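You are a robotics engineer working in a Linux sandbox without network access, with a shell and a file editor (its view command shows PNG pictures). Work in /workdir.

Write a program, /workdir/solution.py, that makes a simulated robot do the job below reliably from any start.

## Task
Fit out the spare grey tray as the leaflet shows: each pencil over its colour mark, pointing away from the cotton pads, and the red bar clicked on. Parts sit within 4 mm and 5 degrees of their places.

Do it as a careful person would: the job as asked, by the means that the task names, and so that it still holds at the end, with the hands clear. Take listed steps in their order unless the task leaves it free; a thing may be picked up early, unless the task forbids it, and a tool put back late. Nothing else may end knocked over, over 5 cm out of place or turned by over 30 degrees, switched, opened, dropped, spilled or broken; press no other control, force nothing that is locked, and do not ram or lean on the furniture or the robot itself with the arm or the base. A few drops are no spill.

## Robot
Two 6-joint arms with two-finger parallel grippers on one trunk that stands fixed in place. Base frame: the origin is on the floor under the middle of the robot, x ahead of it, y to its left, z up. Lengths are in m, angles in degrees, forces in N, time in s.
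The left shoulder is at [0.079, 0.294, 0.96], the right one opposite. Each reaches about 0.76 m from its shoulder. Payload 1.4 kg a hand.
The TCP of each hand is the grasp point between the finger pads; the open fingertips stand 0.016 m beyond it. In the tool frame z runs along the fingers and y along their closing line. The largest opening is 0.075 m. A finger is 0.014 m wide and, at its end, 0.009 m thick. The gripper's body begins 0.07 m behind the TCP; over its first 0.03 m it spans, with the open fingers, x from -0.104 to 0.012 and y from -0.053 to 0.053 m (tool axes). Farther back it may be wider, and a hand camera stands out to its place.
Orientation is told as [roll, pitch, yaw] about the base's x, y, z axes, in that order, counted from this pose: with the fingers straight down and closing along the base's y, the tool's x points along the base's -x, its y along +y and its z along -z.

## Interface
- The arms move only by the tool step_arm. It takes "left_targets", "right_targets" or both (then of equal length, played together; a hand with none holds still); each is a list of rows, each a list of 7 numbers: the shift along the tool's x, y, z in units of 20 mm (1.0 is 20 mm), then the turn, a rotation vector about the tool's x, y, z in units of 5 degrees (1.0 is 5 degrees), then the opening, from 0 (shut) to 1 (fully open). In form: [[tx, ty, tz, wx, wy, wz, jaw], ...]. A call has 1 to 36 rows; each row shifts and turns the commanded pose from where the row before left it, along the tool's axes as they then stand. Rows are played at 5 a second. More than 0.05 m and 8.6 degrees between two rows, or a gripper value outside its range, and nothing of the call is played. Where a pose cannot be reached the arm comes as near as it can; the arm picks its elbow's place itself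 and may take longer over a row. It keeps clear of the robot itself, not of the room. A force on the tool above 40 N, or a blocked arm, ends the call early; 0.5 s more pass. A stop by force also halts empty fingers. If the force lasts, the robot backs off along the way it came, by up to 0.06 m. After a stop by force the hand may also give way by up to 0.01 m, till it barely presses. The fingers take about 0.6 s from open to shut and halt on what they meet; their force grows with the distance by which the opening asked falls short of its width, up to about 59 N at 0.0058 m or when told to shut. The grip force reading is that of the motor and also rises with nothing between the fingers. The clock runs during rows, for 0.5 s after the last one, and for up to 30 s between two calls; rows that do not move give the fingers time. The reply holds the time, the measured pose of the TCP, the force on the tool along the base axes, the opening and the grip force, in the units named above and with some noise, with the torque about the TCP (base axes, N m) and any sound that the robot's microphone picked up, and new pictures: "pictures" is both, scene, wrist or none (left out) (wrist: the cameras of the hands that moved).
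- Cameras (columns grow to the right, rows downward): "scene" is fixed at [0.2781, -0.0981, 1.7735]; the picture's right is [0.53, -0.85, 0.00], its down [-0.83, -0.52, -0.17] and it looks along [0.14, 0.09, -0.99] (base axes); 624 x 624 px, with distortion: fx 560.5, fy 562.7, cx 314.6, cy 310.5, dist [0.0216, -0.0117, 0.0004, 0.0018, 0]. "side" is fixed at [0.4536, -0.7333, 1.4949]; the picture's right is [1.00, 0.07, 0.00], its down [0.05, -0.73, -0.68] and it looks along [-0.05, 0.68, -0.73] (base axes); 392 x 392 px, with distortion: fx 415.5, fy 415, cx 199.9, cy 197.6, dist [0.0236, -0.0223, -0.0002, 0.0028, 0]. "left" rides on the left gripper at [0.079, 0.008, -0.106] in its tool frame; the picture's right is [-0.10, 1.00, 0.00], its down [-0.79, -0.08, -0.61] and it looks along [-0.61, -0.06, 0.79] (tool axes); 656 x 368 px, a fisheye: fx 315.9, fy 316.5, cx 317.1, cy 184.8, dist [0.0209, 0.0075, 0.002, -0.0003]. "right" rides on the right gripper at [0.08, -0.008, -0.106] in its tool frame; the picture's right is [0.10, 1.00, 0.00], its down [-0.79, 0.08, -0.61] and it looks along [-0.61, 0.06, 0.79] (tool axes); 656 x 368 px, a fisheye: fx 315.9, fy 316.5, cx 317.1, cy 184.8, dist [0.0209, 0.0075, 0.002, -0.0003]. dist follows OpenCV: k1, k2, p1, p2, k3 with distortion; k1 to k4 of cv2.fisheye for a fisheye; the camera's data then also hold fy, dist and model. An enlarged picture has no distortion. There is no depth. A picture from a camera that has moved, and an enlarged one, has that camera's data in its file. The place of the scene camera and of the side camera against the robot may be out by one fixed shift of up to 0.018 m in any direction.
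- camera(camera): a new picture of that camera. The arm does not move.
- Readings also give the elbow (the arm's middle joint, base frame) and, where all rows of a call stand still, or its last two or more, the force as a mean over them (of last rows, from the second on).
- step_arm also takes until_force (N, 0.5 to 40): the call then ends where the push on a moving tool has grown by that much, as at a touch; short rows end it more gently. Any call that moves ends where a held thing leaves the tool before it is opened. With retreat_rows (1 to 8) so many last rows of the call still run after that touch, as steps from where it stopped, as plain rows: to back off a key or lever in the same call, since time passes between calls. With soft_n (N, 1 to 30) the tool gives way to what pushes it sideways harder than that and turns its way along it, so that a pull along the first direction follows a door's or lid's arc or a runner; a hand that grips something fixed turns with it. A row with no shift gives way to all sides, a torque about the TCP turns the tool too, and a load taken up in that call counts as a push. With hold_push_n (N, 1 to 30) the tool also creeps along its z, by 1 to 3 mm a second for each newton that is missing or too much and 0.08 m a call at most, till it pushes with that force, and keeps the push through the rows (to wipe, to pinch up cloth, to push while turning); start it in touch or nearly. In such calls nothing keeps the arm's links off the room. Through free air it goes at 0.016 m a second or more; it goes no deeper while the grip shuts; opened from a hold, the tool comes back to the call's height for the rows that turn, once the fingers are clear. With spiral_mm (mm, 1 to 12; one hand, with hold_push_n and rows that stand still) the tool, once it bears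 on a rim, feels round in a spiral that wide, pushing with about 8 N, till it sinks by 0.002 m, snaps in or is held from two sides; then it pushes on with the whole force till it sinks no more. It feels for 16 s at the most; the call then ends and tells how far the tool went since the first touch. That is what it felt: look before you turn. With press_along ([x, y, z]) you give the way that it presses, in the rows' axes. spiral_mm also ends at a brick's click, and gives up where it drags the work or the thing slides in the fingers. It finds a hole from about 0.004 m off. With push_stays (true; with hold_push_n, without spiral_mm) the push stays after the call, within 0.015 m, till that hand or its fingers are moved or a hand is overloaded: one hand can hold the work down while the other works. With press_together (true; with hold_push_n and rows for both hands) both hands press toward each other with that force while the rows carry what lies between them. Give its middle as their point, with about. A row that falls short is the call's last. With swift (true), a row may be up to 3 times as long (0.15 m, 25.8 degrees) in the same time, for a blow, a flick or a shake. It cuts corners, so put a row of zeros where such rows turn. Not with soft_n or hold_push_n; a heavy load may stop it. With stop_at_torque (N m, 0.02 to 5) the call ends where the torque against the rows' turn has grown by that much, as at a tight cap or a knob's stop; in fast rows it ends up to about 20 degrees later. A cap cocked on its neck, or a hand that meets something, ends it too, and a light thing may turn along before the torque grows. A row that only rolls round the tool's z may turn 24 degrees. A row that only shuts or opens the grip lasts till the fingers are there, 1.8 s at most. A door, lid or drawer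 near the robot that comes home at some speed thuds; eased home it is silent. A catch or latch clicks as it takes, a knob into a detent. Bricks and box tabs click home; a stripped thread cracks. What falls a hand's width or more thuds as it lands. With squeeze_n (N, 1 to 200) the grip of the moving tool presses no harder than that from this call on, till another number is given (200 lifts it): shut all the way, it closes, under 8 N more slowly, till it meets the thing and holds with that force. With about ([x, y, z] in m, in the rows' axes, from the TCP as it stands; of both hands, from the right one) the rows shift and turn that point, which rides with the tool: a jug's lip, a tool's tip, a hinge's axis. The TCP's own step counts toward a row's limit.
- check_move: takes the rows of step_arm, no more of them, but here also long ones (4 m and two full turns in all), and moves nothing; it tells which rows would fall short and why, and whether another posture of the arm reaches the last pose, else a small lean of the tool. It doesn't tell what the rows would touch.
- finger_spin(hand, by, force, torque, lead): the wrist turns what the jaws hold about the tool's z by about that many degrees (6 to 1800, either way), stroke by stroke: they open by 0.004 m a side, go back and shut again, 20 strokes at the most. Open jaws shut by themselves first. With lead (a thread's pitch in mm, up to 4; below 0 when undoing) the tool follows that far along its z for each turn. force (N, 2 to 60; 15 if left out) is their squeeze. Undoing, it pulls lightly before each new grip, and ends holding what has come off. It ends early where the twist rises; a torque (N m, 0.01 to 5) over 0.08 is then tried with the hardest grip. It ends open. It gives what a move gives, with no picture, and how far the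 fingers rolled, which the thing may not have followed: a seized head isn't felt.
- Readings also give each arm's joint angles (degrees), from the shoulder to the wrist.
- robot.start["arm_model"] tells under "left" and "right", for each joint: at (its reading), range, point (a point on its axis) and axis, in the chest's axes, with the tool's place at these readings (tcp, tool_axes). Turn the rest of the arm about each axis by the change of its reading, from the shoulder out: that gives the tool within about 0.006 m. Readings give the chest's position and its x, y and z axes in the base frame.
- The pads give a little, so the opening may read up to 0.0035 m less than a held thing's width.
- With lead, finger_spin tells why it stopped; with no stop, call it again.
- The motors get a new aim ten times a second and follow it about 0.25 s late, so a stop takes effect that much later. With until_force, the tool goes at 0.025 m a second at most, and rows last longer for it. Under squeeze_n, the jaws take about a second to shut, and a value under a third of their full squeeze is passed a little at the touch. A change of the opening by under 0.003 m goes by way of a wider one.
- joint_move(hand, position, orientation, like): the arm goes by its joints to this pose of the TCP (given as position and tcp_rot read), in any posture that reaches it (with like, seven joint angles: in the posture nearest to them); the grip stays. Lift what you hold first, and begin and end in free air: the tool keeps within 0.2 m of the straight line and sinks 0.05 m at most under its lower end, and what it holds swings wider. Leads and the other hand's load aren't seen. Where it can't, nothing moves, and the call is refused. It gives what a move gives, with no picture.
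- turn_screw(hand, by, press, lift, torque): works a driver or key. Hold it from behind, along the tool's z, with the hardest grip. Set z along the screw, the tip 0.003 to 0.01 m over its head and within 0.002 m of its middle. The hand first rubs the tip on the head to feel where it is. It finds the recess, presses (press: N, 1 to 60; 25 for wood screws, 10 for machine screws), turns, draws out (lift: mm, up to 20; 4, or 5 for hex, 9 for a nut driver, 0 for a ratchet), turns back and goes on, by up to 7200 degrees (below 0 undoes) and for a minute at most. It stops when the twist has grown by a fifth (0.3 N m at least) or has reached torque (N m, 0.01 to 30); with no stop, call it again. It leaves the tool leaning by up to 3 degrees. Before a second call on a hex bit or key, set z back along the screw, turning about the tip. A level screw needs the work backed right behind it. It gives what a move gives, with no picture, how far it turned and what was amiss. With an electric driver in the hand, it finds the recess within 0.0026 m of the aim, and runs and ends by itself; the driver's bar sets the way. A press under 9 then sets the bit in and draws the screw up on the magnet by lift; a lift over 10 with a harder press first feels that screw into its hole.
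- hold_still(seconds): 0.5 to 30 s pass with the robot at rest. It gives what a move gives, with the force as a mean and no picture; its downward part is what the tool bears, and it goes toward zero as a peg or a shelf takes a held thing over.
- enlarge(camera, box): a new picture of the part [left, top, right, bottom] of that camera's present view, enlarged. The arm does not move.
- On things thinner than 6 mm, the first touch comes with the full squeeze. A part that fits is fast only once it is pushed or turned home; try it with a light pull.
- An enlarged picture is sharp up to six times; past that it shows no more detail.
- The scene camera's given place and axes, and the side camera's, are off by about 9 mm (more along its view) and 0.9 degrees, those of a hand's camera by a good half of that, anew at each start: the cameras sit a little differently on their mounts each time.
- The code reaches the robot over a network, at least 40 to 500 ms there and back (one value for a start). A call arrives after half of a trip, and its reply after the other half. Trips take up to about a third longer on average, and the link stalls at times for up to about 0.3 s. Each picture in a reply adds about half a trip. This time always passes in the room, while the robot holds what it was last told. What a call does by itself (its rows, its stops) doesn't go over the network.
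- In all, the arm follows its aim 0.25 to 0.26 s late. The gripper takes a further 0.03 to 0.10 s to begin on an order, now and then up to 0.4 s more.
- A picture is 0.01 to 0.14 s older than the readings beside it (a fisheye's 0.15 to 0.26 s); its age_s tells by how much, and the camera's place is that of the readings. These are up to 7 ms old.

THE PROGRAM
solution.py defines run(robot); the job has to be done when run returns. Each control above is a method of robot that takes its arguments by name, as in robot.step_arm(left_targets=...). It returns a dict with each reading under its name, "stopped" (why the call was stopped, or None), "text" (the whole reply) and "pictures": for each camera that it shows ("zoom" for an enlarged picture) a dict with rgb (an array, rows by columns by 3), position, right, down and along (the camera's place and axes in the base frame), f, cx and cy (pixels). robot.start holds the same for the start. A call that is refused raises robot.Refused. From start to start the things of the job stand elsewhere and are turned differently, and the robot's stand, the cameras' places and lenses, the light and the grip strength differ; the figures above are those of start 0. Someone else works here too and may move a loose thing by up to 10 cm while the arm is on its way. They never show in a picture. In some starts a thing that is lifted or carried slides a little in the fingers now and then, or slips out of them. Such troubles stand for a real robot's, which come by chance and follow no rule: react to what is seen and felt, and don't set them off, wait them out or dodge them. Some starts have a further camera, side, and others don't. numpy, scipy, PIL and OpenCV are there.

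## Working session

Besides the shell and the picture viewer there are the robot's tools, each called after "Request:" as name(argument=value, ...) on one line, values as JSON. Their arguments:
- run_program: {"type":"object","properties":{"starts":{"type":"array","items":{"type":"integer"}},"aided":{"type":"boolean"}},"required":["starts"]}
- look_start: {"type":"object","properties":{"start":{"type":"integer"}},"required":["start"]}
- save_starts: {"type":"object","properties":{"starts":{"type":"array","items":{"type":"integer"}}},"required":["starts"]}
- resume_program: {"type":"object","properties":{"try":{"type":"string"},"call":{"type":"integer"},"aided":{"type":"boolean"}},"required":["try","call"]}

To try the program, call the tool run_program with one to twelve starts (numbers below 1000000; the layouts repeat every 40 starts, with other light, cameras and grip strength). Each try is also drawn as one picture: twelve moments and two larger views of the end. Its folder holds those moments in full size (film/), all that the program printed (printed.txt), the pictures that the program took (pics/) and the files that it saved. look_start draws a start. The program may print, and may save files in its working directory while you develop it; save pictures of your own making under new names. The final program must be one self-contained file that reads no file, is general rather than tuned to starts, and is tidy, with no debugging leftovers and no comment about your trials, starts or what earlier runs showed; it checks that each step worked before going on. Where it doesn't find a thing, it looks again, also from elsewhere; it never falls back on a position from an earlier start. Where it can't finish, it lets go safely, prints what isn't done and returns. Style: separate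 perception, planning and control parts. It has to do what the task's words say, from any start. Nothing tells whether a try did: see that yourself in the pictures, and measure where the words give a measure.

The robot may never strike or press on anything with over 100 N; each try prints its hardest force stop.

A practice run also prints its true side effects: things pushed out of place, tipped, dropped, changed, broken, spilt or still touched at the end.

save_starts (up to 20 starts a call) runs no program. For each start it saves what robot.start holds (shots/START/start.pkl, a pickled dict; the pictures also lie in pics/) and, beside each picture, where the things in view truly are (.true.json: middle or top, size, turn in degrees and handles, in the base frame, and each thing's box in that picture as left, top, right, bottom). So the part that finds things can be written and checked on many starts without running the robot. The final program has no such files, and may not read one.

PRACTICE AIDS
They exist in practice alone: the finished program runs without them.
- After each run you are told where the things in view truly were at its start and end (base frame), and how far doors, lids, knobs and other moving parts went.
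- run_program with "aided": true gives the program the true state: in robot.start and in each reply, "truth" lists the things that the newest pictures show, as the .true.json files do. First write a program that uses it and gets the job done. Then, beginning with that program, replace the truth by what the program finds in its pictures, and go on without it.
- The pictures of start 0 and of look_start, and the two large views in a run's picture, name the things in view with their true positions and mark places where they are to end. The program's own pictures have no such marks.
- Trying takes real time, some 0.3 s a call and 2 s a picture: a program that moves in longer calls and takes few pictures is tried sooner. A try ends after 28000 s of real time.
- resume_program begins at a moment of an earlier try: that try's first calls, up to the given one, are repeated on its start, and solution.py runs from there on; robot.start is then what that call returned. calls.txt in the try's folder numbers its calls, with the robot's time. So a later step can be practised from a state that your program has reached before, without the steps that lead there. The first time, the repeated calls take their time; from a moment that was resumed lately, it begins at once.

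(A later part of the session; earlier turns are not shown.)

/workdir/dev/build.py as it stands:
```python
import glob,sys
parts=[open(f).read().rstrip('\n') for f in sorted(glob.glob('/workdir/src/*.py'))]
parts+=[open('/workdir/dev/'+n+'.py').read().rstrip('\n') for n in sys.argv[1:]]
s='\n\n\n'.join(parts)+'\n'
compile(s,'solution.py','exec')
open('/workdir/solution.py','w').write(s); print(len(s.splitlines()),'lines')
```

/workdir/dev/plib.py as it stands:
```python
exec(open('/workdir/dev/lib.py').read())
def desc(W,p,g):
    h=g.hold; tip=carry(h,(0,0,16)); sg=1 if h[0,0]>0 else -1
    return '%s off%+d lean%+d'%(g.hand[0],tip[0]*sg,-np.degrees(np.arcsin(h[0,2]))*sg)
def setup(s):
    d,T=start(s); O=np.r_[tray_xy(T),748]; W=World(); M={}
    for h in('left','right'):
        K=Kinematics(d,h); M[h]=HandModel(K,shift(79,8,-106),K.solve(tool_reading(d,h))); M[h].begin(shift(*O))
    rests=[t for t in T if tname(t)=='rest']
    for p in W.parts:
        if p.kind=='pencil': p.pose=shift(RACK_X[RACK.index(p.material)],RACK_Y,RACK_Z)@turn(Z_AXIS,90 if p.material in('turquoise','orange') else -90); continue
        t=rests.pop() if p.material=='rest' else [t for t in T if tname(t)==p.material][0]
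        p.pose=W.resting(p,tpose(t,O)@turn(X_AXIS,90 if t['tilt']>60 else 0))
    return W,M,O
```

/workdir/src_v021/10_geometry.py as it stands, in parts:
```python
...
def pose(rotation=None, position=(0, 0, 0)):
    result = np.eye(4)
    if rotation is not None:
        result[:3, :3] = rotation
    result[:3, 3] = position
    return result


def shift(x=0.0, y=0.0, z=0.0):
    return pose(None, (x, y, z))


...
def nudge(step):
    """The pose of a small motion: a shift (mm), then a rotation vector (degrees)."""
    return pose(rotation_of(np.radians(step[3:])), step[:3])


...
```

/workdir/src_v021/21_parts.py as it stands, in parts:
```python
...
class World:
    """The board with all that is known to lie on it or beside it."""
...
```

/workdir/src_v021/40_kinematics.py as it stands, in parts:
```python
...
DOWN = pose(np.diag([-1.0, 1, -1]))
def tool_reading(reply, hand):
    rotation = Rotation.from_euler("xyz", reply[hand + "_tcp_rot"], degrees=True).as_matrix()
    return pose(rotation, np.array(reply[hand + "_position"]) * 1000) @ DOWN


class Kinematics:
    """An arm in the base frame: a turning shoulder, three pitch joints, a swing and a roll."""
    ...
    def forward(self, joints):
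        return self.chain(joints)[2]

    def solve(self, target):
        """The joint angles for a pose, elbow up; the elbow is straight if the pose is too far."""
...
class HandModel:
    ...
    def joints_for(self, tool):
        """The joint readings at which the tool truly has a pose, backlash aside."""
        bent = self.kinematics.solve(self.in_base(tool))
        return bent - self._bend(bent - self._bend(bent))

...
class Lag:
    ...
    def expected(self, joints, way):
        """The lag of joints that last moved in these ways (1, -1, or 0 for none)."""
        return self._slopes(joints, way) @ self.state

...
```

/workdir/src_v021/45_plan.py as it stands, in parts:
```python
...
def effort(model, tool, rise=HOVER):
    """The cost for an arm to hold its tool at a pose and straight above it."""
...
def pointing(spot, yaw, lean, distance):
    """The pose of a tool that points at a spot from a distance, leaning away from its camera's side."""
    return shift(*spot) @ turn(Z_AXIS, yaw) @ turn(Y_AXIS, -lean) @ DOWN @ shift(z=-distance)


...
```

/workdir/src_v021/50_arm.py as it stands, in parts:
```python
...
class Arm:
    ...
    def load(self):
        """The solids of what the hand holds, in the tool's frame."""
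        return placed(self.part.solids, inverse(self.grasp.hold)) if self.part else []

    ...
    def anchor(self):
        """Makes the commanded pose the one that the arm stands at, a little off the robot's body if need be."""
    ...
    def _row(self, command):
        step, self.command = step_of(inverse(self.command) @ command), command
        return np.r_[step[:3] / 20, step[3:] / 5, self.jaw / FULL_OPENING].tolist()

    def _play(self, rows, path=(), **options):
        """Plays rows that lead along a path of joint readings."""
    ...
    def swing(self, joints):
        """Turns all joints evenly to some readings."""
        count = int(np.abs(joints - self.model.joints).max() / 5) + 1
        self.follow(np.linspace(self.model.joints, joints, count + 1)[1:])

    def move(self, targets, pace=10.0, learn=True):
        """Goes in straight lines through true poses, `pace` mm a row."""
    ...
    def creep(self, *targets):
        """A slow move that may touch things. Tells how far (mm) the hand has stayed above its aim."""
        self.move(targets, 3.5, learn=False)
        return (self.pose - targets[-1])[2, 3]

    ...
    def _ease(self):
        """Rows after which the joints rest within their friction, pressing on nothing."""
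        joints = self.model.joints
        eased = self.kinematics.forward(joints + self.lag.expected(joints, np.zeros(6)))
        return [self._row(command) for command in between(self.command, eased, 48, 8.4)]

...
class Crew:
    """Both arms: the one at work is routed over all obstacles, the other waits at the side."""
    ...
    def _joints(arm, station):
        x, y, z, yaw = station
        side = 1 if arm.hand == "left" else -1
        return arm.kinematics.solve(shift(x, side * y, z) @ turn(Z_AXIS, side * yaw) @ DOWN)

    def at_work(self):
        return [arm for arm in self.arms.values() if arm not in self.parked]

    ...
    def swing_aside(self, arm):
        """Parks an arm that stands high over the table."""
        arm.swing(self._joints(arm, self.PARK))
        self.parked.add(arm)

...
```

View /workdir/v/a.png

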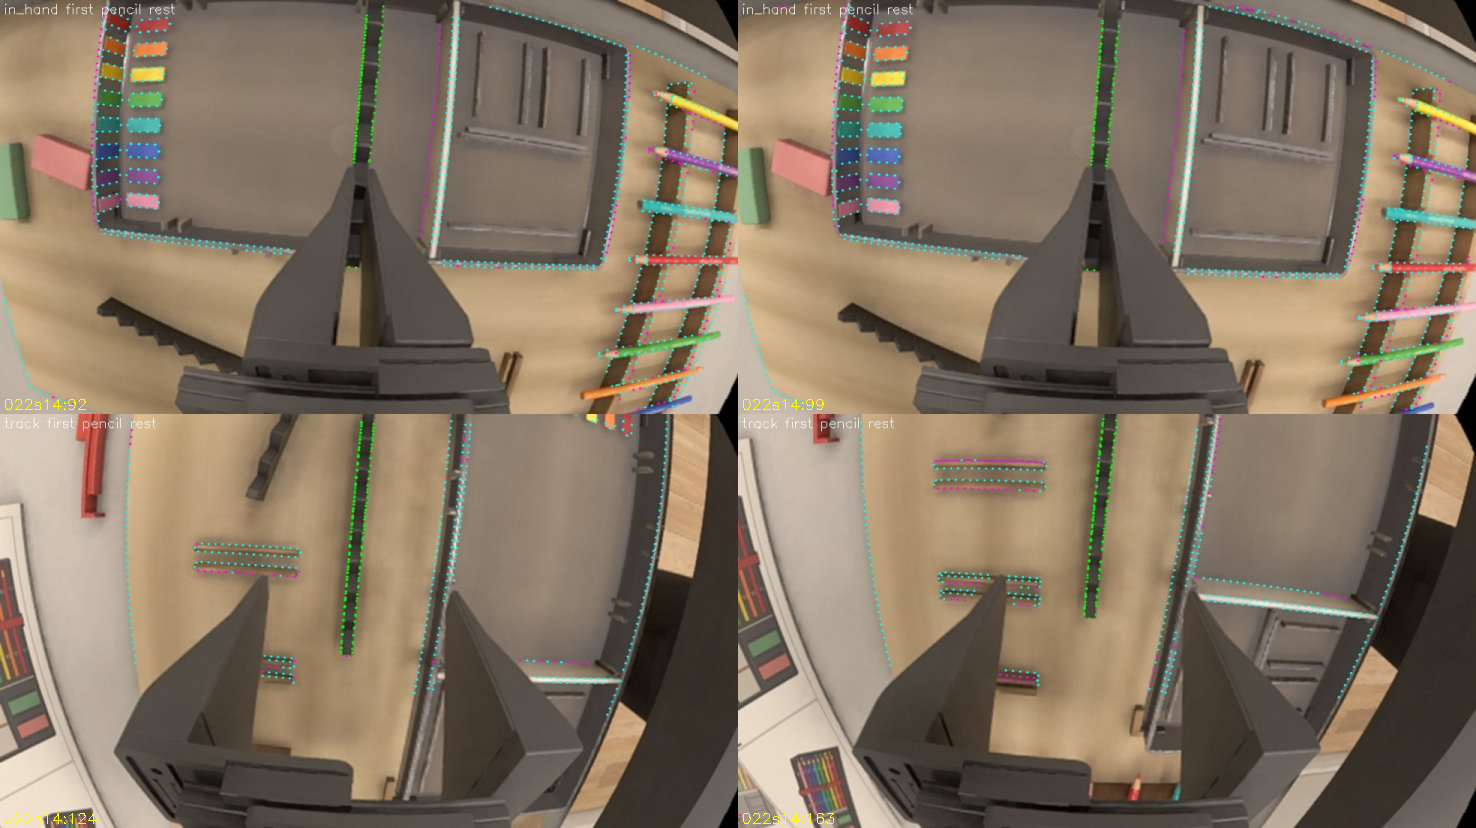

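```bash
cd /workdir && python - <<'E'
import pickle,numpy as np
np.set_printoptions(precision=2,suppress=True,linewidth=170)
for s,h,ns in ((14,'right',(93,95,96,104,111,144,178)),(2,'right',(544,545,546,564,565))):
    R=pickle.load(open('runs/022_start%d/rec.pkl'%s,'rb'))
    for n in ns:
        r=R[n][2]; F=np.array(r[h+'_wrist_force']); T=np.array(r[h+'_wrist_torque'])
        print(s,n,np.array(r[h+'_position'])*1000,r[h+'_tcp_rot'],'F',F,'T',T,'arm',np.cross(F,T)/max(F@F,1)*1000)
E
grep -A9 "in_hand green eraser" runs/022_start3/out.txt | cut -c1-140 | tail -12; grep -B8 -A1 "fingers have met\|not shut on it" runs/022_start{3,7,9,10}/out.txt | grep -v " look \| jaw" | cut -c10-160; grep -n -A12 "def chest_solids" src/20_model.py
```

```text
14 93 [281.  -36.9 814.9] [2.3, 24.0, -1.6] F [-1.5 -2.3  0.2] T [0.03 0.04 0.04] arm [-13.19   8.71   1.19]
14 95 [284.  -33.1 795.3] [3.0, 17.5, -1.8] F [1.3 1.1 4.7] T [-0.01 -0.13  0.02] arm [25.33 -2.92 -6.32]
14 96 [283.6 -32.4 793.5] [3.4, 17.6, -1.4] F [4.3 0.7 9.6] T [-0.09 -0.1   0.06] arm [  9.02 -10.1   -3.3 ]
14 104 [282.6 -33.5 792.9] [2.8, 18.0, -2.2] F [ 1.1 -0.4  7. ] T [-0.03 -0.12 -0.03] arm [16.91 -3.51 -2.86]
14 111 [281.5 -34.7 792.9] [2.8, 18.5, -2.2] F [ 2.4 -1.   7.4] T [-0.03 -0.05  0.03] arm [ 5.53 -4.78 -2.44]
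14 144 [263.8 -34.3 787.6] [3.1, 18.2, -1.4] F [ 1.  -1.2  9. ] T [-0.05 -0.07  0.06] arm [ 6.69 -6.11 -1.56]
14 178 [279.7 -32.1 778.9] [3.9, 7.8, -1.5] F [ 1.  -0.5  2.9] T [ 0.01 -0.08 -0.02] arm [25.05  5.07 -7.76]
2 544 [212.  -20.8 826.2] [2.1, 32.4, 3.3] F [-2.  -2.1  0.9] T [ 0.03 -0.03  0.  ] arm [ 2.93  2.93 13.34]
2 545 [213.2 -19.8 798.9] [2.4, 32.4, 3.4] F [0.5 1.3 0.4] T [-0.07  0.03 -0.04] arm [-30.48  -3.81  50.48]
2 546 [212.6 -19.6 797.4] [2.4, 32.6, 3.3] F [-1.3 -1.   5.8] T [-0.16 -0.39  0.08] arm [ 60.06 -22.68   9.55]
2 564 [229.4  23.5 799.7] [2.3, 32.2, 3.4] F [-0.2 -0.3  1.3] T [-0.04  0.05 -0.02] arm [-32.42 -30.77 -12.09]
2 565 [229.3  24.  798.3] [2.9, 32.5, 3.5] F [0.9 0.3 4.1] T [ 0.02 -0.16 -0.02] arm [36.7   5.65 -8.47]
[452 1042]   in_hand green eraser sh 0.97 n 32 g 0.53 d (-2.1 -0.3 -1.0 0.0 -0.1 0.3)   TRUE-est (0.8 1.6 -1.8) tilt 1 h16
[452 1042]   lower (0.0 0.0 1.5 0.0 0.0 0.0)
[454 1045]    creep (0.4 1.6 1.4 0.1 -0.1 0.0) F (-0.2 -0.5 -2.2)
[455 1046]    creep (1.1 2.7 3.2 0.3 -0.3 0.0) F (-1.6 -4.2 -0.8)
[456 1048]    creep (0.2 2.7 5.9 0.4 -0.2 0.0) F (-0.1 -1.1 4.1)
[457 1049]    jaw 30.6 -> 30.9 0.2
[458 1051]    creep (1.0 2.1 4.5 0.4 -0.2 -0.0) F (0.8 -0.4 -1.2)
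[461 1055]  look r 0.87 1061  (1.1 -1.5 -1.1) open 75.0
[461 1055]   in_place green eraser sh 0.82 n 23 g 0.72 d (2.3 0.8 0.0 -0.0 0.1 -0.1)   TRUE-est (-1.3 1.7 3.4) tilt 18 h22
[463 1063]  look r 0.76 415  (0.7 1.2 1.5) open 75.0
start3/out.txt-[483 1105]   plan 2.5 l tip(0.0 0.0 1.3) z(-3.4 0.0 -9.4) w23.6 open 34 roll -0
start3/out.txt-[488 1126]   track pink eraser sh 0.81 n 34 g 0.95 d (0.9 -1.2 -0.3 0.1 0.1 0.3)   TRUE-est (-1.7 -0.4 -1.7) tilt 0 h15
start3/out.txt-[488 1126]   plan 2.5 l tip(0.0 0.0 1.3) z(-3.4 0.0 -9.4) w23.6 open 40 roll -0
start3/out.txt-[491 1136]    creep (0.6 -1.1 7.0 -0.0 0.2 0.1) F (-2.1 2.0 5.4)
start3/out.txt-[492 1138]    creep (-0.0 -0.1 7.0 -0.1 0.2 0.1) F (1.0 -0.1 3.4)
start3/out.txt-[493 1139]    creep (-0.2 0.2 6.5 -0.0 0.2 0.1) F (-1.5 2.0 4.9)
start3/out.txt:[493 1139] PRINT pink eraser: the fingers have met something
start3/out.txt-[493 1139]   free_hands

start7/out.txt-[391 934]   plan 6.8 r tip(0.0 0.0 4.3) z(-5.0 0.0 -8.7) w23.6 open 40 roll -0
start7/out.txt-[393 944]   track pink eraser sh 0.98 n 41 g 0.95 d (-0.5 -0.4 -0.5 -0.1 -0.0 0.2)   TRUE-est (-0.2 0.9 -0.4) tilt 0 h15
start7/out.txt-[393 944]   plan 6.9 r tip(0.0 0.0 5.4) z(-5.0 0.0 -8.7) w23.6 open 40 roll -0
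start7/out.txt-[396 954]    creep (3.3 0.1 3.6 0.1 -0.6 -0.1) F (-0.4 -1.1 3.4)
start7/out.txt-[397 955]    creep (3.6 0.1 3.1 0.2 -0.6 0.2) F (1.9 -0.3 4.4)
start7/out.txt-[398 956]    creep (3.5 0.3 2.9 0.2 -0.6 0.1) F (1.8 0.0 5.6)
start7/out.txt:[398 956] PRINT pink eraser: the fingers have met something
start7/out.txt-[398 956]   free_hands

start9/out.txt-[34 100]   plan 0.6 l tip(-15.5 0.0 1.0) z(0.0 0.0 -10.0) w3.0 open 19 roll 0
start9/out.txt-[39 118]   track divider sh 1.00 n 65 g 0.63 d (0.1 0.6 -0.0 -0.0 -0.0 -0.2)   TRUE-est (0.0 -0.4 0.1) tilt 0 h26
start9/out.txt-[39 118]   plan 0.8 l tip(-15.5 0.0 1.0) z(0.0 0.0 -10.0) w3.0 open 19 roll 0
start9/out.txt-[42 125]    creep (-0.6 0.6 -1.8 0.1 0.2 -0.2) F (0.3 -1.2 -0.2)
start9/out.txt-[43 126]    creep (2.2 -0.6 5.6 -0.1 -0.3 -0.0) F (4.0 -2.1 -0.1)
start9/out.txt-[44 127]    creep (-5.5 2.3 -8.1 0.4 1.1 0.0) F (-3.6 1.3 0.1)
start9/out.txt:[44 127] PRINT divider: the fingers have met something
start9/out.txt-[44 127]   free_hands

start10/out.txt-[395 891]   track red bar sh 0.93 n 71 g 0.78 d (-0.4 -1.9 -0.0 -0.1 0.2 -0.5)   TRUE-est (-1.3 -0.6 -0.4) tilt 0 h23
start10/out.txt-[395 891]   plan 9.6 r tip(15.5 0.0 3.4) z(0.0 0.0 -10.0) w8.0 open 29 roll -38
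start10/out.txt-[398 901]    creep (2.3 0.9 2.2 -0.0 -0.1 -0.0) F (3.1 0.2 -0.4)
start10/out.txt-[399 902]    creep (1.8 1.0 2.8 0.2 -0.5 0.1) F (4.7 1.4 -1.7)
start10/out.txt-[400 902]    creep (1.1 1.2 1.6 0.1 -0.4 0.1) F (1.8 0.8 0.5)
start10/out.txt:[401 904] PRINT red bar: the fingers have not shut on it
start10/out.txt-[401 904]   free_hands
100:def chest_solids():
101-    """The plate that carries the arms, in the base frame."""
102-    return [box((-200, 160), (-430, 430), (845, 919), UNKNOWN, False)]
103-
104-
105-def block(size, material):
106-    return [box(*((-s / 2, s / 2) for s in size), material)]
107-
108-
109-def pads_solids():
110-    return block((95.2, 43.2, 24.4), "pads") + block((2.5, 44, 25), "band")
111-
112-
```

```bash
cd /workdir && sed -n '/^class Lag/,/^class [A-Z][a-z]*[^g]:/p' src/40_kinematics.py | head -60; sed -n '/^class HandModel/,$p' src/40_kinematics.py | head -100; ls dev | tr '\n' ' '
```

```text
class Lag:
    """How far the joints' readings stay behind their commands: a Kalman filter.

    The state is an offset of each joint, an offset of the tool (outward and up), the friction of
    each joint, and the share of the shoulder's load that adds to its friction.
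    """

    START = np.r_[np.zeros(8), 0.25, 0.14, 0.45, 0.35, 0.42, 0.4, 0.072]
    SPREAD = np.r_[[0.15] * 6, 1.2, 1.2, [0.06] * 6, 0.015]
    DRIFT = np.r_[[0.02] * 6, 0.12, 0.2, [0.007] * 6, 0.0]
    JITTER = np.array([0.08, 0.1, 0.15, 0.15, 0.1, 0.1])

    def __init__(self, kinematics):
        self.kinematics = kinematics
        self.state, self.covariance = self.START.copy(), np.diag(self.SPREAD ** 2)

    def _slopes(self, joints, way):
        shifts = self.kinematics.forward(joints)[:3, :3].T @ turn(Z_AXIS, joints[0])[:3, [0, 2]]
        shifts = np.linalg.lstsq(self.kinematics.jacobian(joints), np.pad(shifts, ((0, 3), (0, 0))), rcond=0.003)[0]
        return np.column_stack([np.eye(6), shifts, np.diag(way), way * np.abs(self.kinematics.loads(joints)) * np.eye(6)[1]])

    def expected(self, joints, way):
        """The lag of joints that last moved in these ways (1, -1, or 0 for none)."""
        return self._slopes(joints, way) @ self.state

    def learn(self, joints, way, lag, travel):
        """Takes in the lag that was left after some degrees of travel, for the joints that moved."""
        self.covariance += np.diag(self.DRIFT ** 2) * (0.25 + min(travel, 60) / 30)
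        slopes = self._slopes(joints, way)[way != 0]
        error = lag[way != 0] - slopes @ self.state
        noise = np.diag(self.JITTER[way != 0] ** 2) + 0.4 * np.outer(slopes[:, 6], slopes[:, 6])
        weight = np.linalg.inv(slopes @ self.covariance @ slopes.T + noise)
        gain = self.covariance @ slopes.T @ weight / max(1.0, error @ weight @ error / 8)
        self.state = self.state + gain @ error
        self.covariance = self.covariance - gain @ slopes @ self.covariance
class HandModel:
    """Where a hand truly is in the board's frame: a Kalman filter over the arm's errors.

    The rows of the state are the error of the arm's stand and of the camera's seat, and for each
    joint its offset, its give under load, its backlash, and a rest that fades as the arm moves.
    `lens` is the camera's given pose on the tool, `mount` its pose as found from the fingers.
    """

    SPREAD = np.array([[25, 25, 15, 1.2, 1.2, 1.5], [5, 5, 5, 0.8, 0.8, 0.8], [1.5] * 6,
                       [0.1, 0.2, 0.3, 0.6, 1.0, 1.0], [0.4] * 6, [0.15] * 6])
    BACKLASH = np.array([0.17, 0.10, 0.07, 0.07, 0.08, 0.06])
    SLIP = np.diag(np.r_[25, 25, 3, 0.2, 0.2, 3, np.zeros(30)]) ** 2
    NOISE = np.diag([0.15, 0.15, 0.15, 0.04, 0.04, 0.04]) ** 2

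    def __init__(self, kinematics, lens, joints):
        self.kinematics, self.lens, self.mount = kinematics, lens, lens
        self.joints, self.play = joints, np.zeros(6)
        self.foot = shift(*kinematics.points[0])
        self.begin(np.eye(4))

    def begin(self, board):
        """Starts afresh from the board's pose in the base frame."""
        self.stand = inverse(board) @ self.foot
        self.covariance = np.diag(self.SPREAD.ravel() ** 2)
        self._set(np.zeros((6, 6)))

    def _set(self, state):
        self.state = state
        self.base = self.stand @ nudge(state[0]) @ inverse(self.foot)
        self.seat = self.lens @ nudge(state[1])

    def _bend(self, joints):
        offset, give, _, rest = self.state[2:]
        return offset + give * self.kinematics.loads(joints) + rest

    def camera(self):
        bent = self.joints + self._bend(self.joints) + (1 + self.state[4]) * self.play
        return self.base @ self.kinematics.forward(bent) @ self.seat

    def tool(self):
        return self.camera() @ inverse(self.mount)

    def tool_at(self, joints):
        return self.base @ self.kinematics.forward(joints + self._bend(joints)) @ self.seat @ inverse(self.mount)

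    def in_base(self, tool):
        """A true pose of the tool as the bent arm holds it in the base frame."""
        return inverse(self.base) @ tool @ self.mount @ inverse(self.seat)

    def joints_for(self, tool):
        """The joint readings at which the tool truly has a pose, backlash aside."""
        bent = self.kinematics.solve(self.in_base(tool))
        return bent - self._bend(bent - self._bend(bent))

    def pass_through(self, path):
        """Takes note of the joint readings that the arm went through."""
        travel = 0.0
        for joints in path:
            self.play = np.clip(self.play - (joints - self.joints), -self.BACKLASH, self.BACKLASH)
            travel += np.linalg.norm(joints - self.joints)
            self.joints = joints
        fade = np.ones((6, 6))
        fade[5] = math.exp(-travel / 60 - 0.01)
        self.covariance *= np.outer(fade, fade)
        self.covariance += np.diag(((1 - fade ** 2) * self.SPREAD ** 2).ravel())
        self._set(self.state * fade)

    def _slopes(self):
        per_joint = adjoint(inverse(self.lens)) @ self.kinematics.jacobian(self.joints)
        return np.hstack([adjoint(inverse(self.camera()) @ self.stand), np.eye(6), per_joint,
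                          per_joint * self.kinematics.loads(self.joints), per_joint * self.play, per_joint])

    def doubt(self, loose=False):
        """The covariance of the camera's pose, in its own frame; when `loose`, the board may have moved."""
        slopes = self._slopes()
        return slopes @ (self.covariance + loose * self.SLIP) @ slopes.T + self.NOISE

    def loosen(self):
        """Takes note that the board is not where it was believed to be."""
        self.covariance = self.covariance + self.SLIP

    def correct(self, camera, information):
        """Takes in the camera's pose as a picture gave it, and the information that the picture added."""
        for _ in range(2):
            before = self.doubt()
            gain = self.covariance @ np.linalg.solve(before, self._slopes()).T
            self._set(self.state + (gain @ step_of(inverse(self.camera()) @ camera)).reshape(6, 6))
        after = np.linalg.inv(np.linalg.inv(before) + information)
        covariance = self.covariance - gain @ (before - after) @ gain.T
        self.covariance = (covariance + covariance.T) / 2


class Lag:
    """How far the joints' readings stay behind their commands: a Kalman filter.

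    The state is an offset of each joint, an offset of the tool (outward and up), the friction of
    each joint, and the share of the shoulder's load that adds to its friction.
    """

    START = np.r_[np.zeros(8), 0.25, 0.14, 0.45, 0.35, 0.42, 0.4, 0.072]
ba.py base0.py build.py dbg.py err.py lib.py model0.py ov.py p1.py plib.py r1.py r10.py r11.py r12.py r13.py r14.py r17.sh r2.py r3.py r4.py r5.py r6.py r7.py r8.py r9.py replay.py rlib.py sum.sh t1.py t10.py t11.py t12.py t13.py t14.py t15.py t16.py t17.py t18.py t19.py t2.py t20.py t21.py t22.py t23.py t24.py t25.py t26.py t27.py t28.py t29.py t3.py t30.py t31.py t32.py t33.py t34.py t35.py t4.py t5.py t6.py t7.py t8.py t9.py tl.py tray.py x1.py x2.py x3.py x4.py x5.py x6.py x7.py x8.py xb.py xc.py 
```

```bash
cd /workdir && cat dev/rlib.py | head -40; cat dev/t24.py; cat > dev/p2.py <<'E'
# joint-level view: command - reading for calls
import sys,pickle,numpy as np,glob
exec('\n'.join(open(f).read() for f in sorted(glob.glob('/workdir/src/*.py'))))
np.set_printoptions(precision=2,suppress=True,linewidth=170)
def trace(d,h):
    R=pickle.load(open(d+'/rec.pkl','rb')); st=R[0][2]; K=Kinematics(st,h); cmd=tool_reading(st,h); out=[]
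    for n,(name,k,r) in enumerate(R):
        if n==0 or h+'_position' not in r: continue
        if name=='joint_move' and k['hand']==h:
            cmd=pose(Rotation.from_euler('xyz',k['orientation'],degrees=True).as_matrix(),np.array(k['position'])*1000)@DOWN
        rows=k.get(h+'_targets')
        if rows:
            for row in rows: cmd=cmd@nudge(np.r_[np.array(row[:3])*20,np.array(row[3:6])*5])
            out.append((n,K.solve(cmd),K.solve(tool_reading(r,h)),np.array(r[h+'_joint angles']),len(rows),k))
    return K,out
if __name__=='__main__':
    K,out=trace(sys.argv[1],sys.argv[2]); a,b=int(sys.argv[3]),int(sys.argv[4]); p=None
    for n,c,q,j,m,k in out:
        if a<=n<=b: print(n,m,'moved',q-p[2],'dcmd',c-p[1],'lag',c-q)
        p=(n,c,q)
E
python dev/p2.py runs/022_start9 left 37 46; python dev/p2.py runs/022_start14 left 291 297
```

```text
exec(open('/workdir/dev/lib.py').read())
def load(run):
    """recorded calls with their pictures"""
    d=f'/workdir/runs/{run}'; R=pickle.load(open(d+'/rec.pkl','rb'))
    files={}
    for f in sorted(glob.glob(d+'/pics/*.png')): files.setdefault(f.split('_')[-1][:-4],[]).append(f)
    for n,k,x in R:
        for c,p in x['pictures'].items():
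            p['file']=files[c].pop(0) if files.get(c) else None
    return R
def pic(p): return dict(p,rgb=np.array(Image.open(p['file']).convert('RGB')))
def lags(R):
    st=R[0][2]; K={h:Kinematics(st,h) for h in('left','right')}; cmd={h:tool_reading(st,h) for h in K}; last=dict(cmd); out=[]
    for i,(n,k,x) in enumerate(R[1:],1):
        if n=='joint_move': h=k['hand']; cmd[h]=last[h]; out.append((i,h,None,None,None))
        if n=='step_arm':
            for h in K:
                if h+'_targets' in k:
                    P=[K[h].solve(cmd[h])]
                    for r in k[h+'_targets']:
                        cmd[h]=cmd[h]@nudge(np.r_[np.array(r[:3])*20,np.array(r[3:6])*5]); P.append(K[h].solve(cmd[h]))
                    out.append((i,h,np.array(P),K[h].solve(last[h]),K[h].solve(tool_reading(x,h))))
        if 'left_position' in x: last={h:tool_reading(x,h) for h in K}
    return K,out
exec(open('/workdir/dev/plib.py').read())
for s in map(int,sys.argv[1:]):
    W,M,O=setup(s)
    print('start',s,O[:2])
    for p in W.parts:
        txt=''
        for leg in range(3):
            t0=time.time(); P=Planner(W,M,p); k=P.plan()
            if k is None: txt+=' NO PLAN'; break
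            o=P.onward(k.grasp); roll=step_of(inverse(p.pose)@k.tool@inverse(k.grasp.hold))[3]
            txt+=' | %.1f %s roll%+d open%d'%(k.cost,desc(W,p,k.grasp),roll,k.opening-k.grasp.width)
            if isinstance(o,Handover):
                txt+=' HANDOVER %s at %s'%(desc(W,p,o.grasp),step_of(o.place).round()); o=P.onward(o.grasp)
            txt+=(' -> %s'%(step_of(inverse(p.goal)@o.place)[:4].round() if p.kind=='pencil' else (o.place-p.goal)[2,3].round(1)) if o.final else ' STOP %s'%step_of(o.place)[[0,1,5]].round())+' %.1fs'%(time.time()-t0)
            if o.final: break
            p.pose=o.place
        p.pose=p.goal
        print('  %-18s'%p.name,txt,flush=True)
37 19 moved [93.37  3.81 -2.39 -1.67 -0.91  4.97] dcmd [94.1   5.75 -3.83 -1.99 -0.27  4.41] lag [ 0.31  0.72 -0.37 -0.46  0.39 -0.24]
38 12 moved [ 19.05  48.8  -39.11 -17.75   2.17  16.54] dcmd [ 18.44  49.34 -40.95 -16.5    1.98  16.86] lag [-0.3   1.26 -2.2   0.79  0.2   0.08]
39 1 moved [ 0.01  0.42 -0.56  0.2  -0.13  0.01] dcmd [ 0.13 -1.05  1.59 -0.53 -0.25 -0.06] lag [-0.18 -0.2  -0.05  0.05  0.07  0.01]
40 2 moved [ 0.07 -0.25  0.91 -0.53  0.07  0.07] dcmd [ 0.01  0.42 -0.56  0.21 -0.13  0.01] lag [-0.24  0.46 -1.53  0.79 -0.12 -0.05]
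41 3 moved [-0.76  3.24 -0.9  -3.39  0.31 -0.61] dcmd [-1.04  4.07 -0.33 -3.87  0.69 -1.14] lag [-0.52  1.28 -0.95  0.31  0.26 -0.57]
42 5 moved [ 0.04  1.27  1.95 -2.32 -0.19 -0.41] dcmd [ 0.32  1.02  2.78 -2.53 -0.32 -0.03] lag [-0.24  1.03 -0.12  0.1   0.13 -0.19]
43 1 moved [-0.06 -0.53 -1.33  1.11  0.01  0.29] dcmd [ 0.04 -2.35 -1.    0.64 -0.19  0.88] lag [-0.13 -0.79  0.21 -0.36 -0.07  0.4 ]
44 2 moved [ 0.14  0.72  2.61 -1.59  0.1   0.03] dcmd [-0.06  2.27  1.01 -0.62  0.01 -0.45] lag [-0.34  0.75 -1.39  0.6  -0.16 -0.08]
45 2 moved [-0.    0.02 -0.16  0.01 -0.06 -0.01] dcmd [ 0.14 -0.61  0.89 -0.28  0.1   0.03] lag [-0.2   0.12 -0.34  0.32  0.   -0.05]
46 4 moved [-0.02 -1.63 -0.55  1.42 -0.04 -0.05] dcmd [-0.   -2.17 -1.61  2.31 -0.06 -0.01] lag [-0.18 -0.42 -1.41  1.22 -0.02 -0.  ]
291 3 moved [ 0.22  3.34 -0.06 -3.73  0.27  0.33] dcmd [ 0.41  4.84 -0.93 -3.57  1.15  0.84] lag [ 0.53  1.28 -1.15  0.46  0.98  0.48]
292 1 moved [ 0.08  0.26 -0.03  0.76  0.23 -0.06] dcmd [ 0.03  0.07 -0.07  0.97  0.05 -0.48] lag [ 0.49  1.09 -1.19  0.66  0.8   0.06]
293 4 moved [ 0.15  1.31  1.07 -1.88  0.12  0.04] dcmd [ 0.    0.96  2.1  -2.92 -0.05  0.43] lag [ 0.34  0.74 -0.16 -0.38  0.63  0.46]
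294 2 moved [-0.19 -0.06 -0.96 -0.32  0.05  0.05] dcmd [-0.17 -1.09 -1.05 -0.   -0.54 -0.45] lag [ 0.36 -0.29 -0.26 -0.06  0.05 -0.05]
295 1 moved [-0.1  -0.03  0.91  0.37 -0.09 -0.03] dcmd [-0.19 -0.06  1.15  0.91  0.05  0.05] lag [ 0.27 -0.32 -0.01  0.47  0.18  0.04]
296 2 moved [-0.03  0.08  0.06 -0.04  0.04 -0.04] dcmd [-0.1  -0.04 -0.04 -0.31 -0.09 -0.03] lag [ 0.2  -0.43 -0.11  0.2   0.05  0.04]
297 4 moved [ 0.09 -1.2  -1.21  2.19  0.01 -0.01] dcmd [-0.03 -1.99 -1.62  2.39  0.04 -0.04] lag [ 0.08 -1.23 -0.51  0.41  0.09  0.01]
```

```bash
cd /workdir && cat > solution.py <<'E'
import numpy as np
def run(robot):
    np.set_printoptions(precision=2,suppress=True,linewidth=170)
    r=robot.start
    print(r['time_s'],r['left_joint angles'],r['left_position'])
    for i in range(12):
        r=robot.step_arm(left_targets=[[0,0,0,0,0,0,1]])
        print(r['time_s'],r['left_joint angles'],r['left_position'],r['left_wrist_force'])
E
```

```text
(no output)
```

Request:
resume_program(try="022_start9", call=38)

```text
start 9: the program ran to its end; ended at 127 s after 12 calls; force stops 0; side effects: none; picture: runs/023_start9/film.png
truly, at the start (base frame, m): tray divider middle [0.531, 0.125, 0.761], turned -90.0 degrees; pencil rest middle [0.648, 0.185, 0.749], turned 15.0 degrees; pencil rest middle [0.55, 0.075, 0.757], turned 91.0 degrees; carmine studio pencil middle [0.422, 0.28, 0.767], turned -90.0 degrees; tangerine studio pencil middle [0.536, 0.28, 0.767], turned 90.0 degrees; lemon studio pencil middle [0.308, 0.28, 0.767], turned -90.0 degrees; leaf studio pencil middle [0.498, 0.28, 0.767], turned -90.0 degrees; turquoise studio pencil middle [0.384, 0.28, 0.767], turned 90.0 degrees; cobalt studio pencil middle [0.574,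 0.28, 0.767], turned -90.0 degrees; plum studio pencil middle [0.346, 0.28, 0.767], turned -90.0 degrees; blush studio pencil middle [0.46, 0.28, 0.767], turned -90.0 degrees; banded cotton pad bundle middle [0.372, -0.209, 0.76], turned 168.0 degrees; pink block eraser middle [0.513, -0.159, 0.755], turned 90.0 degrees; green block eraser middle [0.266, -0.244, 0.754], turned -128.0 degrees; clip bar middle [0.497, -0.258, 0.758], turned -10.0 degrees; spare grey tray middle [0.356, 0.005, 0.763], turned -90.0 degrees
truly, at the end (base frame, m): tray divider middle [0.531, 0.125, 0.761], turned -90.0 degrees; pencil rest middle [0.648, 0.185, 0.749], turned 15.0 degrees; pencil rest middle [0.55, 0.075, 0.757], turned 91.0 degrees; carmine studio pencil middle [0.422, 0.28, 0.767], turned -90.0 degrees; tangerine studio pencil middle [0.536, 0.28, 0.767], turned 90.0 degrees; lemon studio pencil middle [0.308, 0.28, 0.767], turned -90.0 degrees; leaf studio pencil middle [0.498, 0.28, 0.767], turned -90.0 degrees; turquoise studio pencil middle [0.384, 0.28, 0.767], turned 90.0 degrees; cobalt studio pencil middle [0.574, 0.28, 0.767], turned -90.0 degrees; plum studio pencil middle [0.346, 0.28, 0.767], turned -90.0 degrees; blush studio pencil middle [0.46, 0.28, 0.767], turned -90.0 degrees; banded cotton pad bundle middle [0.372, -0.209, 0.76], turned 168.0 degrees; pink block eraser middle [0.513, -0.159, 0.755], turned 90.0 degrees; green block eraser middle [0.266, -0.244, 0.754], turned -128.0 degrees; clip bar middle [0.497, -0.258, 0.758], turned -10.0 degrees; pencil project board middle [0.441, 0.04, 0.754], turned -90.0 degrees
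116.2 [22.5, 60.8, 0.0, 47.6, 64.0, 91.5, 20.8] [0.5113, 0.1008, 0.8246]
117.1 [22.5, 60.8, 0.0, 46.9, 63.9, 91.5, 20.8] [0.5145, 0.0996, 0.8276] [-4.3, 2.1, -1.1]
118.0 [22.5, 60.8, 0.0, 46.9, 63.9, 91.5, 20.8] [0.5146, 0.0995, 0.8276] [-4.2, 2.0, -0.6]
118.9 [22.5, 60.8, 0.0, 46.8, 63.9, 91.5, 20.8] [0.5147, 0.0995, 0.8277] [-4.1, 0.8, 0.4]
120.0 [22.5, 60.8, 0.0, 46.8, 63.9, 91.5, 20.8] [0.5147, 0.0994, 0.8277] [-4.7, 2.1, -0.9]
120.9 [22.5, 60.8, 0.0, 46.8, 63.9, 91.5, 20.8] [0.5148, 0.0993, 0.8278] [-3.6, 2.1, -0.9]
121.8 [22.5, 60.8, 0.0, 46.8, 63.9, 91.5, 20.8] [0.5149, 0.0993, 0.8278] [-4.0, 1.7, -0.8]
122.7 [22.5, 60.8, 0.0, 46.7, 63.9, 91.5, 20.8] [0.5149, 0.0993, 0.8279] [-3.5, 2.0, -0.1]
123.6 [22.5, 60.8, 0.0, 46.7, 63.9, 91.5, 20.8] [0.515, 0.0992, 0.8279] [-3.8, 1.9, -0.4]
124.5 [22.5, 60.8, 0.0, 46.7, 63.9, 91.5, 20.8] [0.515, 0.0992, 0.8279] [-3.7, 1.8, -0.4]
125.4 [22.5, 60.8, 0.0, 46.7, 63.9, 91.5, 20.8] [0.515, 0.0992, 0.8279] [-4.6, 1.8, -0.3]
126.2 [22.5, 60.8, 0.0, 46.7, 63.9, 91.5, 20.8] [0.515, 0.0992, 0.8279] [-3.5, 1.3, 0.8]
127.1 [22.5, 60.8, 0.0, 46.7, 63.9, 91.5, 20.8] [0.5151, 0.0991, 0.8279] [-3.4, 2.0, -0.4]
```

```bash
cd /workdir && python - <<'E'
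import pickle,numpy as np
np.set_printoptions(precision=2,suppress=True,linewidth=170)
R=pickle.load(open('runs/022_start9/rec.pkl','rb'))
for n in range(38,46):
    nm,k,r=R[n]; rows=np.array(k['left_targets'])
    print(n,r['time_s'],r['left_joint angles'],r['left_position'],r['left_wrist_force'],len(rows),(rows[:,:3]*20).sum(0),(rows[:,3:6]*5).sum(0),[q for q in r if 'times' in q or 'allow' in q])
print(R[40][2]['text'][:200]); 
E
```

```text
38 117.3 [22.4, 60.7, 0.0, 47.5, 63.9, 91.4, 20.8] [0.5126, 0.1006, 0.826] [-5.1, 2.4, -0.3] 12 [-158.89 -175.23  184.22] [ 1.23 -8.17  1.42] ["left joints allow a turn about the tool's z of"]
39 118.2 [22.5, 61.1, 0.0, 46.9, 64.0, 91.4, 20.9] [0.5131, 0.0999, 0.825] [1.8, -0.7, -0.4] 1 [ 2.72 -0.8  -2.3 ] [0.25 0.1  0.18] ["left joints allow a turn about the tool's z of"]
40 121.7 [22.5, 60.9, 0.0, 47.7, 63.6, 91.4, 20.9] [0.5117, 0.1, 0.8231] [-2.1, 1.3, -0.3] 2 [-0.36 -0.66  1.08] [ 0.1  0.1 -0. ] ["left joints allow a turn about the tool's z of"]
41 123.0 [21.7, 64.1, 0.0, 46.9, 60.1, 91.7, 20.3] [0.5242, 0.1035, 0.7994] [-2.3, 0.0, 0.2] 3 [-6.19  9.43 34.26] [-0.75 -0.39  0.1 ] ["left joints allow a turn about the tool's z of"]
42 124.7 [21.8, 65.4, 0.0, 48.8, 57.9, 91.6, 20.0] [0.5206, 0.1043, 0.7802] [0.3, -1.2, -0.2] 5 [ 9.89 -1.01 19.34] [-0.09  1.31  0.38] ["left joints allow a turn about the tool's z of"]
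43 125.7 [21.8, 64.8, 0.0, 47.7, 58.8, 91.6, 20.2] [0.5241, 0.1033, 0.7904] [4.0, -2.1, -0.1] 1 [-11.49  -5.04 -22.81] [ 1.11 -2.47 -0.91] ["left joints allow a turn about the tool's z of"]
44 126.9 [21.9, 65.5, 0.0, 50.2, 57.3, 91.6, 20.2] [0.5157, 0.1056, 0.7732] [-3.6, 1.3, 0.1] 2 [12.17  4.93 21.61] [-0.94  2.49  0.45] ["left joints allow a turn about the tool's z of"]
45 128.2 [21.9, 65.6, 0.0, 49.9, 57.4, 91.5, 20.2] [0.5163, 0.1052, 0.7737] [1.0, -0.8, 0.4] 2 [ 1.49 -0.45 -1.54] [-0.07 -0.03  0.12] ["left joints allow a turn about the tool's z of"]
time_s: 121.7
left_position: [0.5117, 0.1, 0.8231]
left_tcp_rot: [-1.5, -7.8, -1.4]
left_wrist_force: [-2.1, 1.3, -0.3]
left_wrist_torque: [0.03, -0.01, 0.01]
left_opening: 0.0192
left_grip_force: 0.1
```

```bash
cd /workdir && cat > dev/xs.py <<'E'
import pickle
def run(robot):
    rng=np.random.default_rng(1); crew=Crew(robot,World()); out=[]
    for arm in crew.at_work(): arm.anchor(); crew.swing_aside(arm)
    for h in ('left','right'):
        arm=crew.arms[h]; side=1 if h=='left' else -1
        arm.swing(crew._joints(arm,crew.GATE))
        def ramp(T,n,hold=0,gain=1.0,trim=None):
            m=arm.model; link=m.joints_for(T); play=np.clip(m.play-(link-m.joints-m.play),-m.BACKLASH,m.BACKLASH); want=link-play
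            moving=np.abs(want-m.joints)>arm.LEAST_STEP; way=np.where(moving,np.sign(want-m.joints),0); j=np.where(moving,want,m.joints)
            aim=j+arm.lag.expected(j,way*gain)
            if trim is not None: aim=aim+trim[np.int32(way+1),np.arange(6)]
            c=np.linspace(arm.kinematics.solve(arm.command),aim,n+1)[1:]
            arm._play([arm._row(arm.kinematics.forward(q)) for q in list(c)+[c[-1]]*hold])
            if trim is not None: trim[np.int32(way+1),np.arange(6)]+=np.where(moving,j-m.joints,0)*0.8
        for rep in range(36):
            while True:
                T=pointing((rng.uniform(230,520),side*rng.uniform(-100,250),835),rng.uniform(-110,110),rng.uniform(-10,30),0)
                if effort(arm.model,T)<1.5: break
            meth='ABCDEF'[rep%6]
            try:
                arm.swing(arm.model.joints_for(shift(z=38)@T)); arm._play(arm._ease())
                T=shift(*rng.normal(0,1.5,2))@T
                arm.move([shift(z=12)@T]); arm.creep(T); E=[(arm.pose-T)[:3,3]]; aim=T; trim=np.zeros((3,6))
                for k in range(3):
                    if meth=='A': arm.creep(T)
                    if meth=='B': ramp(T,5)
                    if meth=='C': ramp(T,5,0,0.75)
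                    if meth=='D': aim=shift(*(T-arm.pose)[:3,3]*0.8)@aim; arm.creep(shift(z=7)@aim,aim)
                    if meth=='E': ramp(T,5,0,1.0,trim)
                    if meth=='F': ramp(T,10,0,1.0,trim)
                    E.append((arm.pose-T)[:3,3])
                arm._play([arm._row(arm.command)]); E.append((arm.pose-T)[:3,3])
                arm._play(arm._ease()+[arm._row(arm.command)]); E.append((arm.pose-T)[:3,3])
                out.append((h,meth,np.array(E))); arm.move([shift(z=38)@T])
            except Setback as e: print(e)
        arm.swing(crew._joints(arm,crew.GATE)); crew.swing_aside(arm)
    pickle.dump(out,open('xs.pkl','wb'))
E
python dev/build.py xs
```

```text
2423 lines
```

Request:
run_program(starts=[9,14,2,5])

```text
start 9: the program ran to its end; ended at 1229 s after 731 calls; force stops 0; side effects: none; picture: runs/024_start9/film.png
truly, at the start (base frame, m): tray divider middle [0.531, 0.125, 0.761], turned -90.0 degrees; pencil rest middle [0.648, 0.185, 0.749], turned 15.0 degrees; pencil rest middle [0.55, 0.075, 0.757], turned 91.0 degrees; carmine studio pencil middle [0.422, 0.28, 0.767], turned -90.0 degrees; tangerine studio pencil middle [0.536, 0.28, 0.767], turned 90.0 degrees; lemon studio pencil middle [0.308, 0.28, 0.767], turned -90.0 degrees; leaf studio pencil middle [0.498, 0.28, 0.767], turned -90.0 degrees; turquoise studio pencil middle [0.384, 0.28, 0.767], turned 90.0 degrees; cobalt studio pencil middle [0.574, 0.28, 0.767], turned -90.0 degrees; plum studio pencil middle [0.346, 0.28, 0.767], turned -90.0 degrees; blush studio pencil middle [0.46, 0.28, 0.767], turned -90.0 degrees; banded cotton pad bundle middle [0.372, -0.209, 0.76], turned 168.0 degrees; pink block eraser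 middle [0.513, -0.159, 0.755], turned 90.0 degrees; green block eraser middle [0.266, -0.244, 0.754], turned -128.0 degrees; clip bar middle [0.497, -0.258, 0.758], turned -10.0 degrees; spare grey tray middle [0.356, 0.005, 0.763], turned -90.0 degrees
truly, at the end (base frame, m): tray divider middle [0.531, 0.125, 0.761], turned -90.0 degrees; pencil rest middle [0.648, 0.185, 0.749], turned 15.0 degrees; pencil rest middle [0.55, 0.075, 0.757], turned 91.0 degrees; carmine studio pencil middle [0.422, 0.28, 0.767], turned -90.0 degrees; tangerine studio pencil middle [0.536, 0.28, 0.767], turned 90.0 degrees; lemon studio pencil middle [0.308, 0.28, 0.767], turned -90.0 degrees; leaf studio pencil middle [0.498, 0.28, 0.767], turned -90.0 degrees; turquoise studio pencil middle [0.384, 0.28, 0.767], turned 90.0 degrees; cobalt studio pencil middle [0.574, 0.28, 0.767], turned -90.0 degrees; plum studio pencil middle [0.346, 0.28, 0.767], turned -90.0 degrees; blush studio pencil middle [0.46, 0.28, 0.767], turned -90.0 degrees; banded cotton pad bundle middle [0.372, -0.209, 0.76], turned 168.0 degrees; pink block eraser middle [0.562, -0.111, 0.755], turned 91.0 degrees; green block eraser middle [0.266, -0.244, 0.754], turned -128.0 degrees; clip bar middle [0.497, -0.258, 0.758], turned -10.0 degrees

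start 14: the program ran to its end; ended at 1198 s after 731 calls; force stops 0; side effects: none; picture: runs/024_start14/film.png
truly, at the start (base frame, m): tray divider middle [0.431, 0.075, 0.761], turned -90.0 degrees; pencil rest middle [0.45, 0.033, 0.757], turned 80.0 degrees; pencil rest middle [0.406, -0.152, 0.757], turned -17.0 degrees; carmine studio pencil middle [0.322, 0.23, 0.767], turned -90.0 degrees; tangerine studio pencil middle [0.436, 0.23, 0.767], turned 90.0 degrees; lemon studio pencil middle [0.208, 0.23, 0.767], turned -90.0 degrees; leaf studio pencil middle [0.398, 0.23, 0.767], turned -90.0 degrees; turquoise studio pencil middle [0.284, 0.23, 0.767], turned 90.0 degrees; cobalt studio pencil middle [0.474, 0.23, 0.767], turned -90.0 degrees; plum studio pencil middle [0.246, 0.23, 0.767], turned -90.0 degrees; blush studio pencil middle [0.36, 0.23, 0.767], turned -90.0 degrees; banded cotton pad bundle middle [0.299, -0.389, 0.757], turned -37.0 degrees; pink block eraser middle [0.288, -0.242, 0.755], turned -14.0 degrees; green block eraser middle [0.305, -0.306, 0.755], turned -84.0 degrees; clip bar middle [0.541, -0.153, 0.747], turned -1.0 degrees; pencil project board middle [0.341, -0.01, 0.754], turned -90.0 degrees
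truly, at the end (base frame, m): tray divider middle [0.431, 0.075, 0.761], turned -90.0 degrees; pencil rest middle [0.45, 0.033, 0.757], turned 80.0 degrees; pencil rest middle [0.406, -0.152, 0.757], turned -17.0 degrees; carmine studio pencil middle [0.322, 0.23, 0.767], turned -90.0 degrees; tangerine studio pencil middle [0.436, 0.23, 0.767], turned 90.0 degrees; lemon studio pencil middle [0.208, 0.23, 0.767], turned -90.0 degrees; leaf studio pencil middle [0.398, 0.23, 0.767], turned -90.0 degrees; turquoise studio pencil middle [0.284, 0.23, 0.767], turned 90.0 degrees; cobalt studio pencil middle [0.474, 0.23, 0.767], turned -90.0 degrees; plum studio pencil middle [0.246, 0.23, 0.767], turned -90.0 degrees; blush studio pencil middle [0.36, 0.23, 0.767], turned -90.0 degrees; banded cotton pad bundle middle [0.299, -0.389, 0.757], turned -37.0 degrees; pink block eraser middle [0.288, -0.242, 0.755], turned -14.0 degrees; green block eraser middle [0.305, -0.306, 0.755], turned -84.0 degrees; clip bar middle [0.541, -0.153, 0.747], turned -1.0 degrees

start 2: the program ran to its end; ended at 1125 s after 731 calls; force stops 0; side effects: none; picture: runs/024_start2/film.png
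truly, at the start (base frame, m): tray divider middle [0.431, 0.025, 0.761], turned -90.0 degrees; pencil rest middle [0.53, -0.014, 0.743], turned 167.0 degrees; pencil rest middle [0.496, -0.258, 0.757], turned 63.0 degrees; carmine studio pencil middle [0.322, 0.18, 0.767], turned -90.0 degrees; tangerine studio pencil middle [0.436, 0.18, 0.767], turned 90.0 degrees; lemon studio pencil middle [0.208, 0.18, 0.767], turned -90.0 degrees; leaf studio pencil middle [0.398, 0.18, 0.767], turned -90.0 degrees; turquoise studio pencil middle [0.284, 0.18, 0.767], turned 90.0 degrees; cobalt studio pencil middle [0.474, 0.18, 0.767], turned -90.0 degrees; plum studio pencil middle [0.246, 0.18, 0.767], turned -90.0 degrees; blush studio pencil middle [0.36, 0.18, 0.767], turned -90.0 degrees; banded cotton pad bundle middle [0.438, -0.375, 0.76], turned 9.0 degrees; pink block eraser middle [0.275, -0.448, 0.747], turned -162.0 degrees; green block eraser middle [0.29, -0.29, 0.755], turned -133.0 degrees; clip bar middle [0.425, -0.131, 0.759], turned 82.0 degrees; spare grey tray middle [0.256, -0.095, 0.763], turned -90.0 degrees
truly, at the end (base frame, m): tray divider middle [0.431, 0.025, 0.761], turned -90.0 degrees; pencil rest middle [0.53, -0.014, 0.743], turned 167.0 degrees; pencil rest middle [0.496, -0.258, 0.757], turned 63.0 degrees; carmine studio pencil middle [0.322, 0.18, 0.767], turned -90.0 degrees; tangerine studio pencil middle [0.436, 0.18, 0.767], turned 90.0 degrees; lemon studio pencil middle [0.208, 0.18, 0.767], turned -90.0 degrees; leaf studio pencil middle [0.398, 0.18, 0.767], turned -90.0 degrees; turquoise studio pencil middle [0.284, 0.18, 0.767], turned 90.0 degrees; cobalt studio pencil middle [0.474, 0.18, 0.767], turned -90.0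 degrees; plum studio pencil middle [0.246, 0.18, 0.767], turned -90.0 degrees; blush studio pencil middle [0.36, 0.18, 0.767], turned -90.0 degrees; banded cotton pad bundle middle [0.438, -0.375, 0.76], turned 9.0 degrees; pink block eraser middle [0.275, -0.448, 0.747], turned -162.0 degrees; green block eraser middle [0.29, -0.29, 0.755], turned -133.0 degrees; clip bar middle [0.424, -0.189, 0.759], turned 84.0 degrees

start 5: the program ran to its end; ended at 1304 s after 731 calls; force stops 0; side effects: none; picture: runs/024_start5/film.png
truly, at the start (base frame, m): tray divider middle [0.531, 0.025, 0.761], turned -90.0 degrees; pencil rest middle [0.663, 0.092, 0.743], turned 43.0 degrees; pencil rest middle [0.537, -0.136, 0.757], turned 95.0 degrees; carmine studio pencil middle [0.422, 0.18, 0.767], turned -90.0 degrees; tangerine studio pencil middle [0.536, 0.18, 0.767], turned 90.0 degrees; lemon studio pencil middle [0.308, 0.18, 0.767], turned -90.0 degrees; leaf studio pencil middle [0.498, 0.18, 0.767], turned -90.0 degrees; turquoise studio pencil middle [0.384, 0.18, 0.767], turned 90.0 degrees; cobalt studio pencil middle [0.574, 0.18, 0.767], turned -90.0 degrees; plum studio pencil middle [0.346, 0.18, 0.767], turned -90.0 degrees; blush studio pencil middle [0.46, 0.18, 0.767], turned -90.0 degrees; banded cotton pad bundle middle [0.301, -0.355, 0.76], turned 51.0 degrees; pink block eraser middle [0.465, -0.316, 0.755], turned -158.0 degrees; green block eraser middle [0.451, -0.408, 0.753], turned -98.0 degrees; clip bar middle [0.591, -0.21, 0.757], turned -59.0 degrees; spare grey tray middle [0.356, -0.095, 0.763], turned -90.0 degrees
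truly, at the end (base frame, m): tray divider middle [0.531, 0.025, 0.761], turned -90.0 degrees; pencil rest middle [0.663, 0.092, 0.743], turned 43.0 degrees; pencil rest middle [0.537, -0.136, 0.757], turned 95.0 degrees; carmine studio pencil middle [0.422, 0.18, 0.767], turned -90.0 degrees; tangerine studio pencil middle [0.536, 0.18, 0.767], turned 90.0 degrees; lemon studio pencil middle [0.308, 0.18, 0.767], turned -90.0 degrees; leaf studio pencil middle [0.498, 0.18, 0.767], turned -90.0 degrees; turquoise studio pencil middle [0.384, 0.18, 0.767], turned 90.0 degrees; cobalt studio pencil middle [0.574, 0.18, 0.767], turned -90.0 degrees; plum studio pencil middle [0.346, 0.18, 0.767], turned -90.0 degrees; blush studio pencil middle [0.46, 0.18, 0.767], turned -90.0 degrees; banded cotton pad bundle middle [0.301, -0.355, 0.76], turned 51.0 degrees; pink block eraser middle [0.465, -0.316, 0.755], turned -158.0 degrees; green block eraser middle [0.451, -0.408, 0.753], turned -98.0 degrees; clip bar middle [0.591, -0.21, 0.757], turned -59.0 degrees
```

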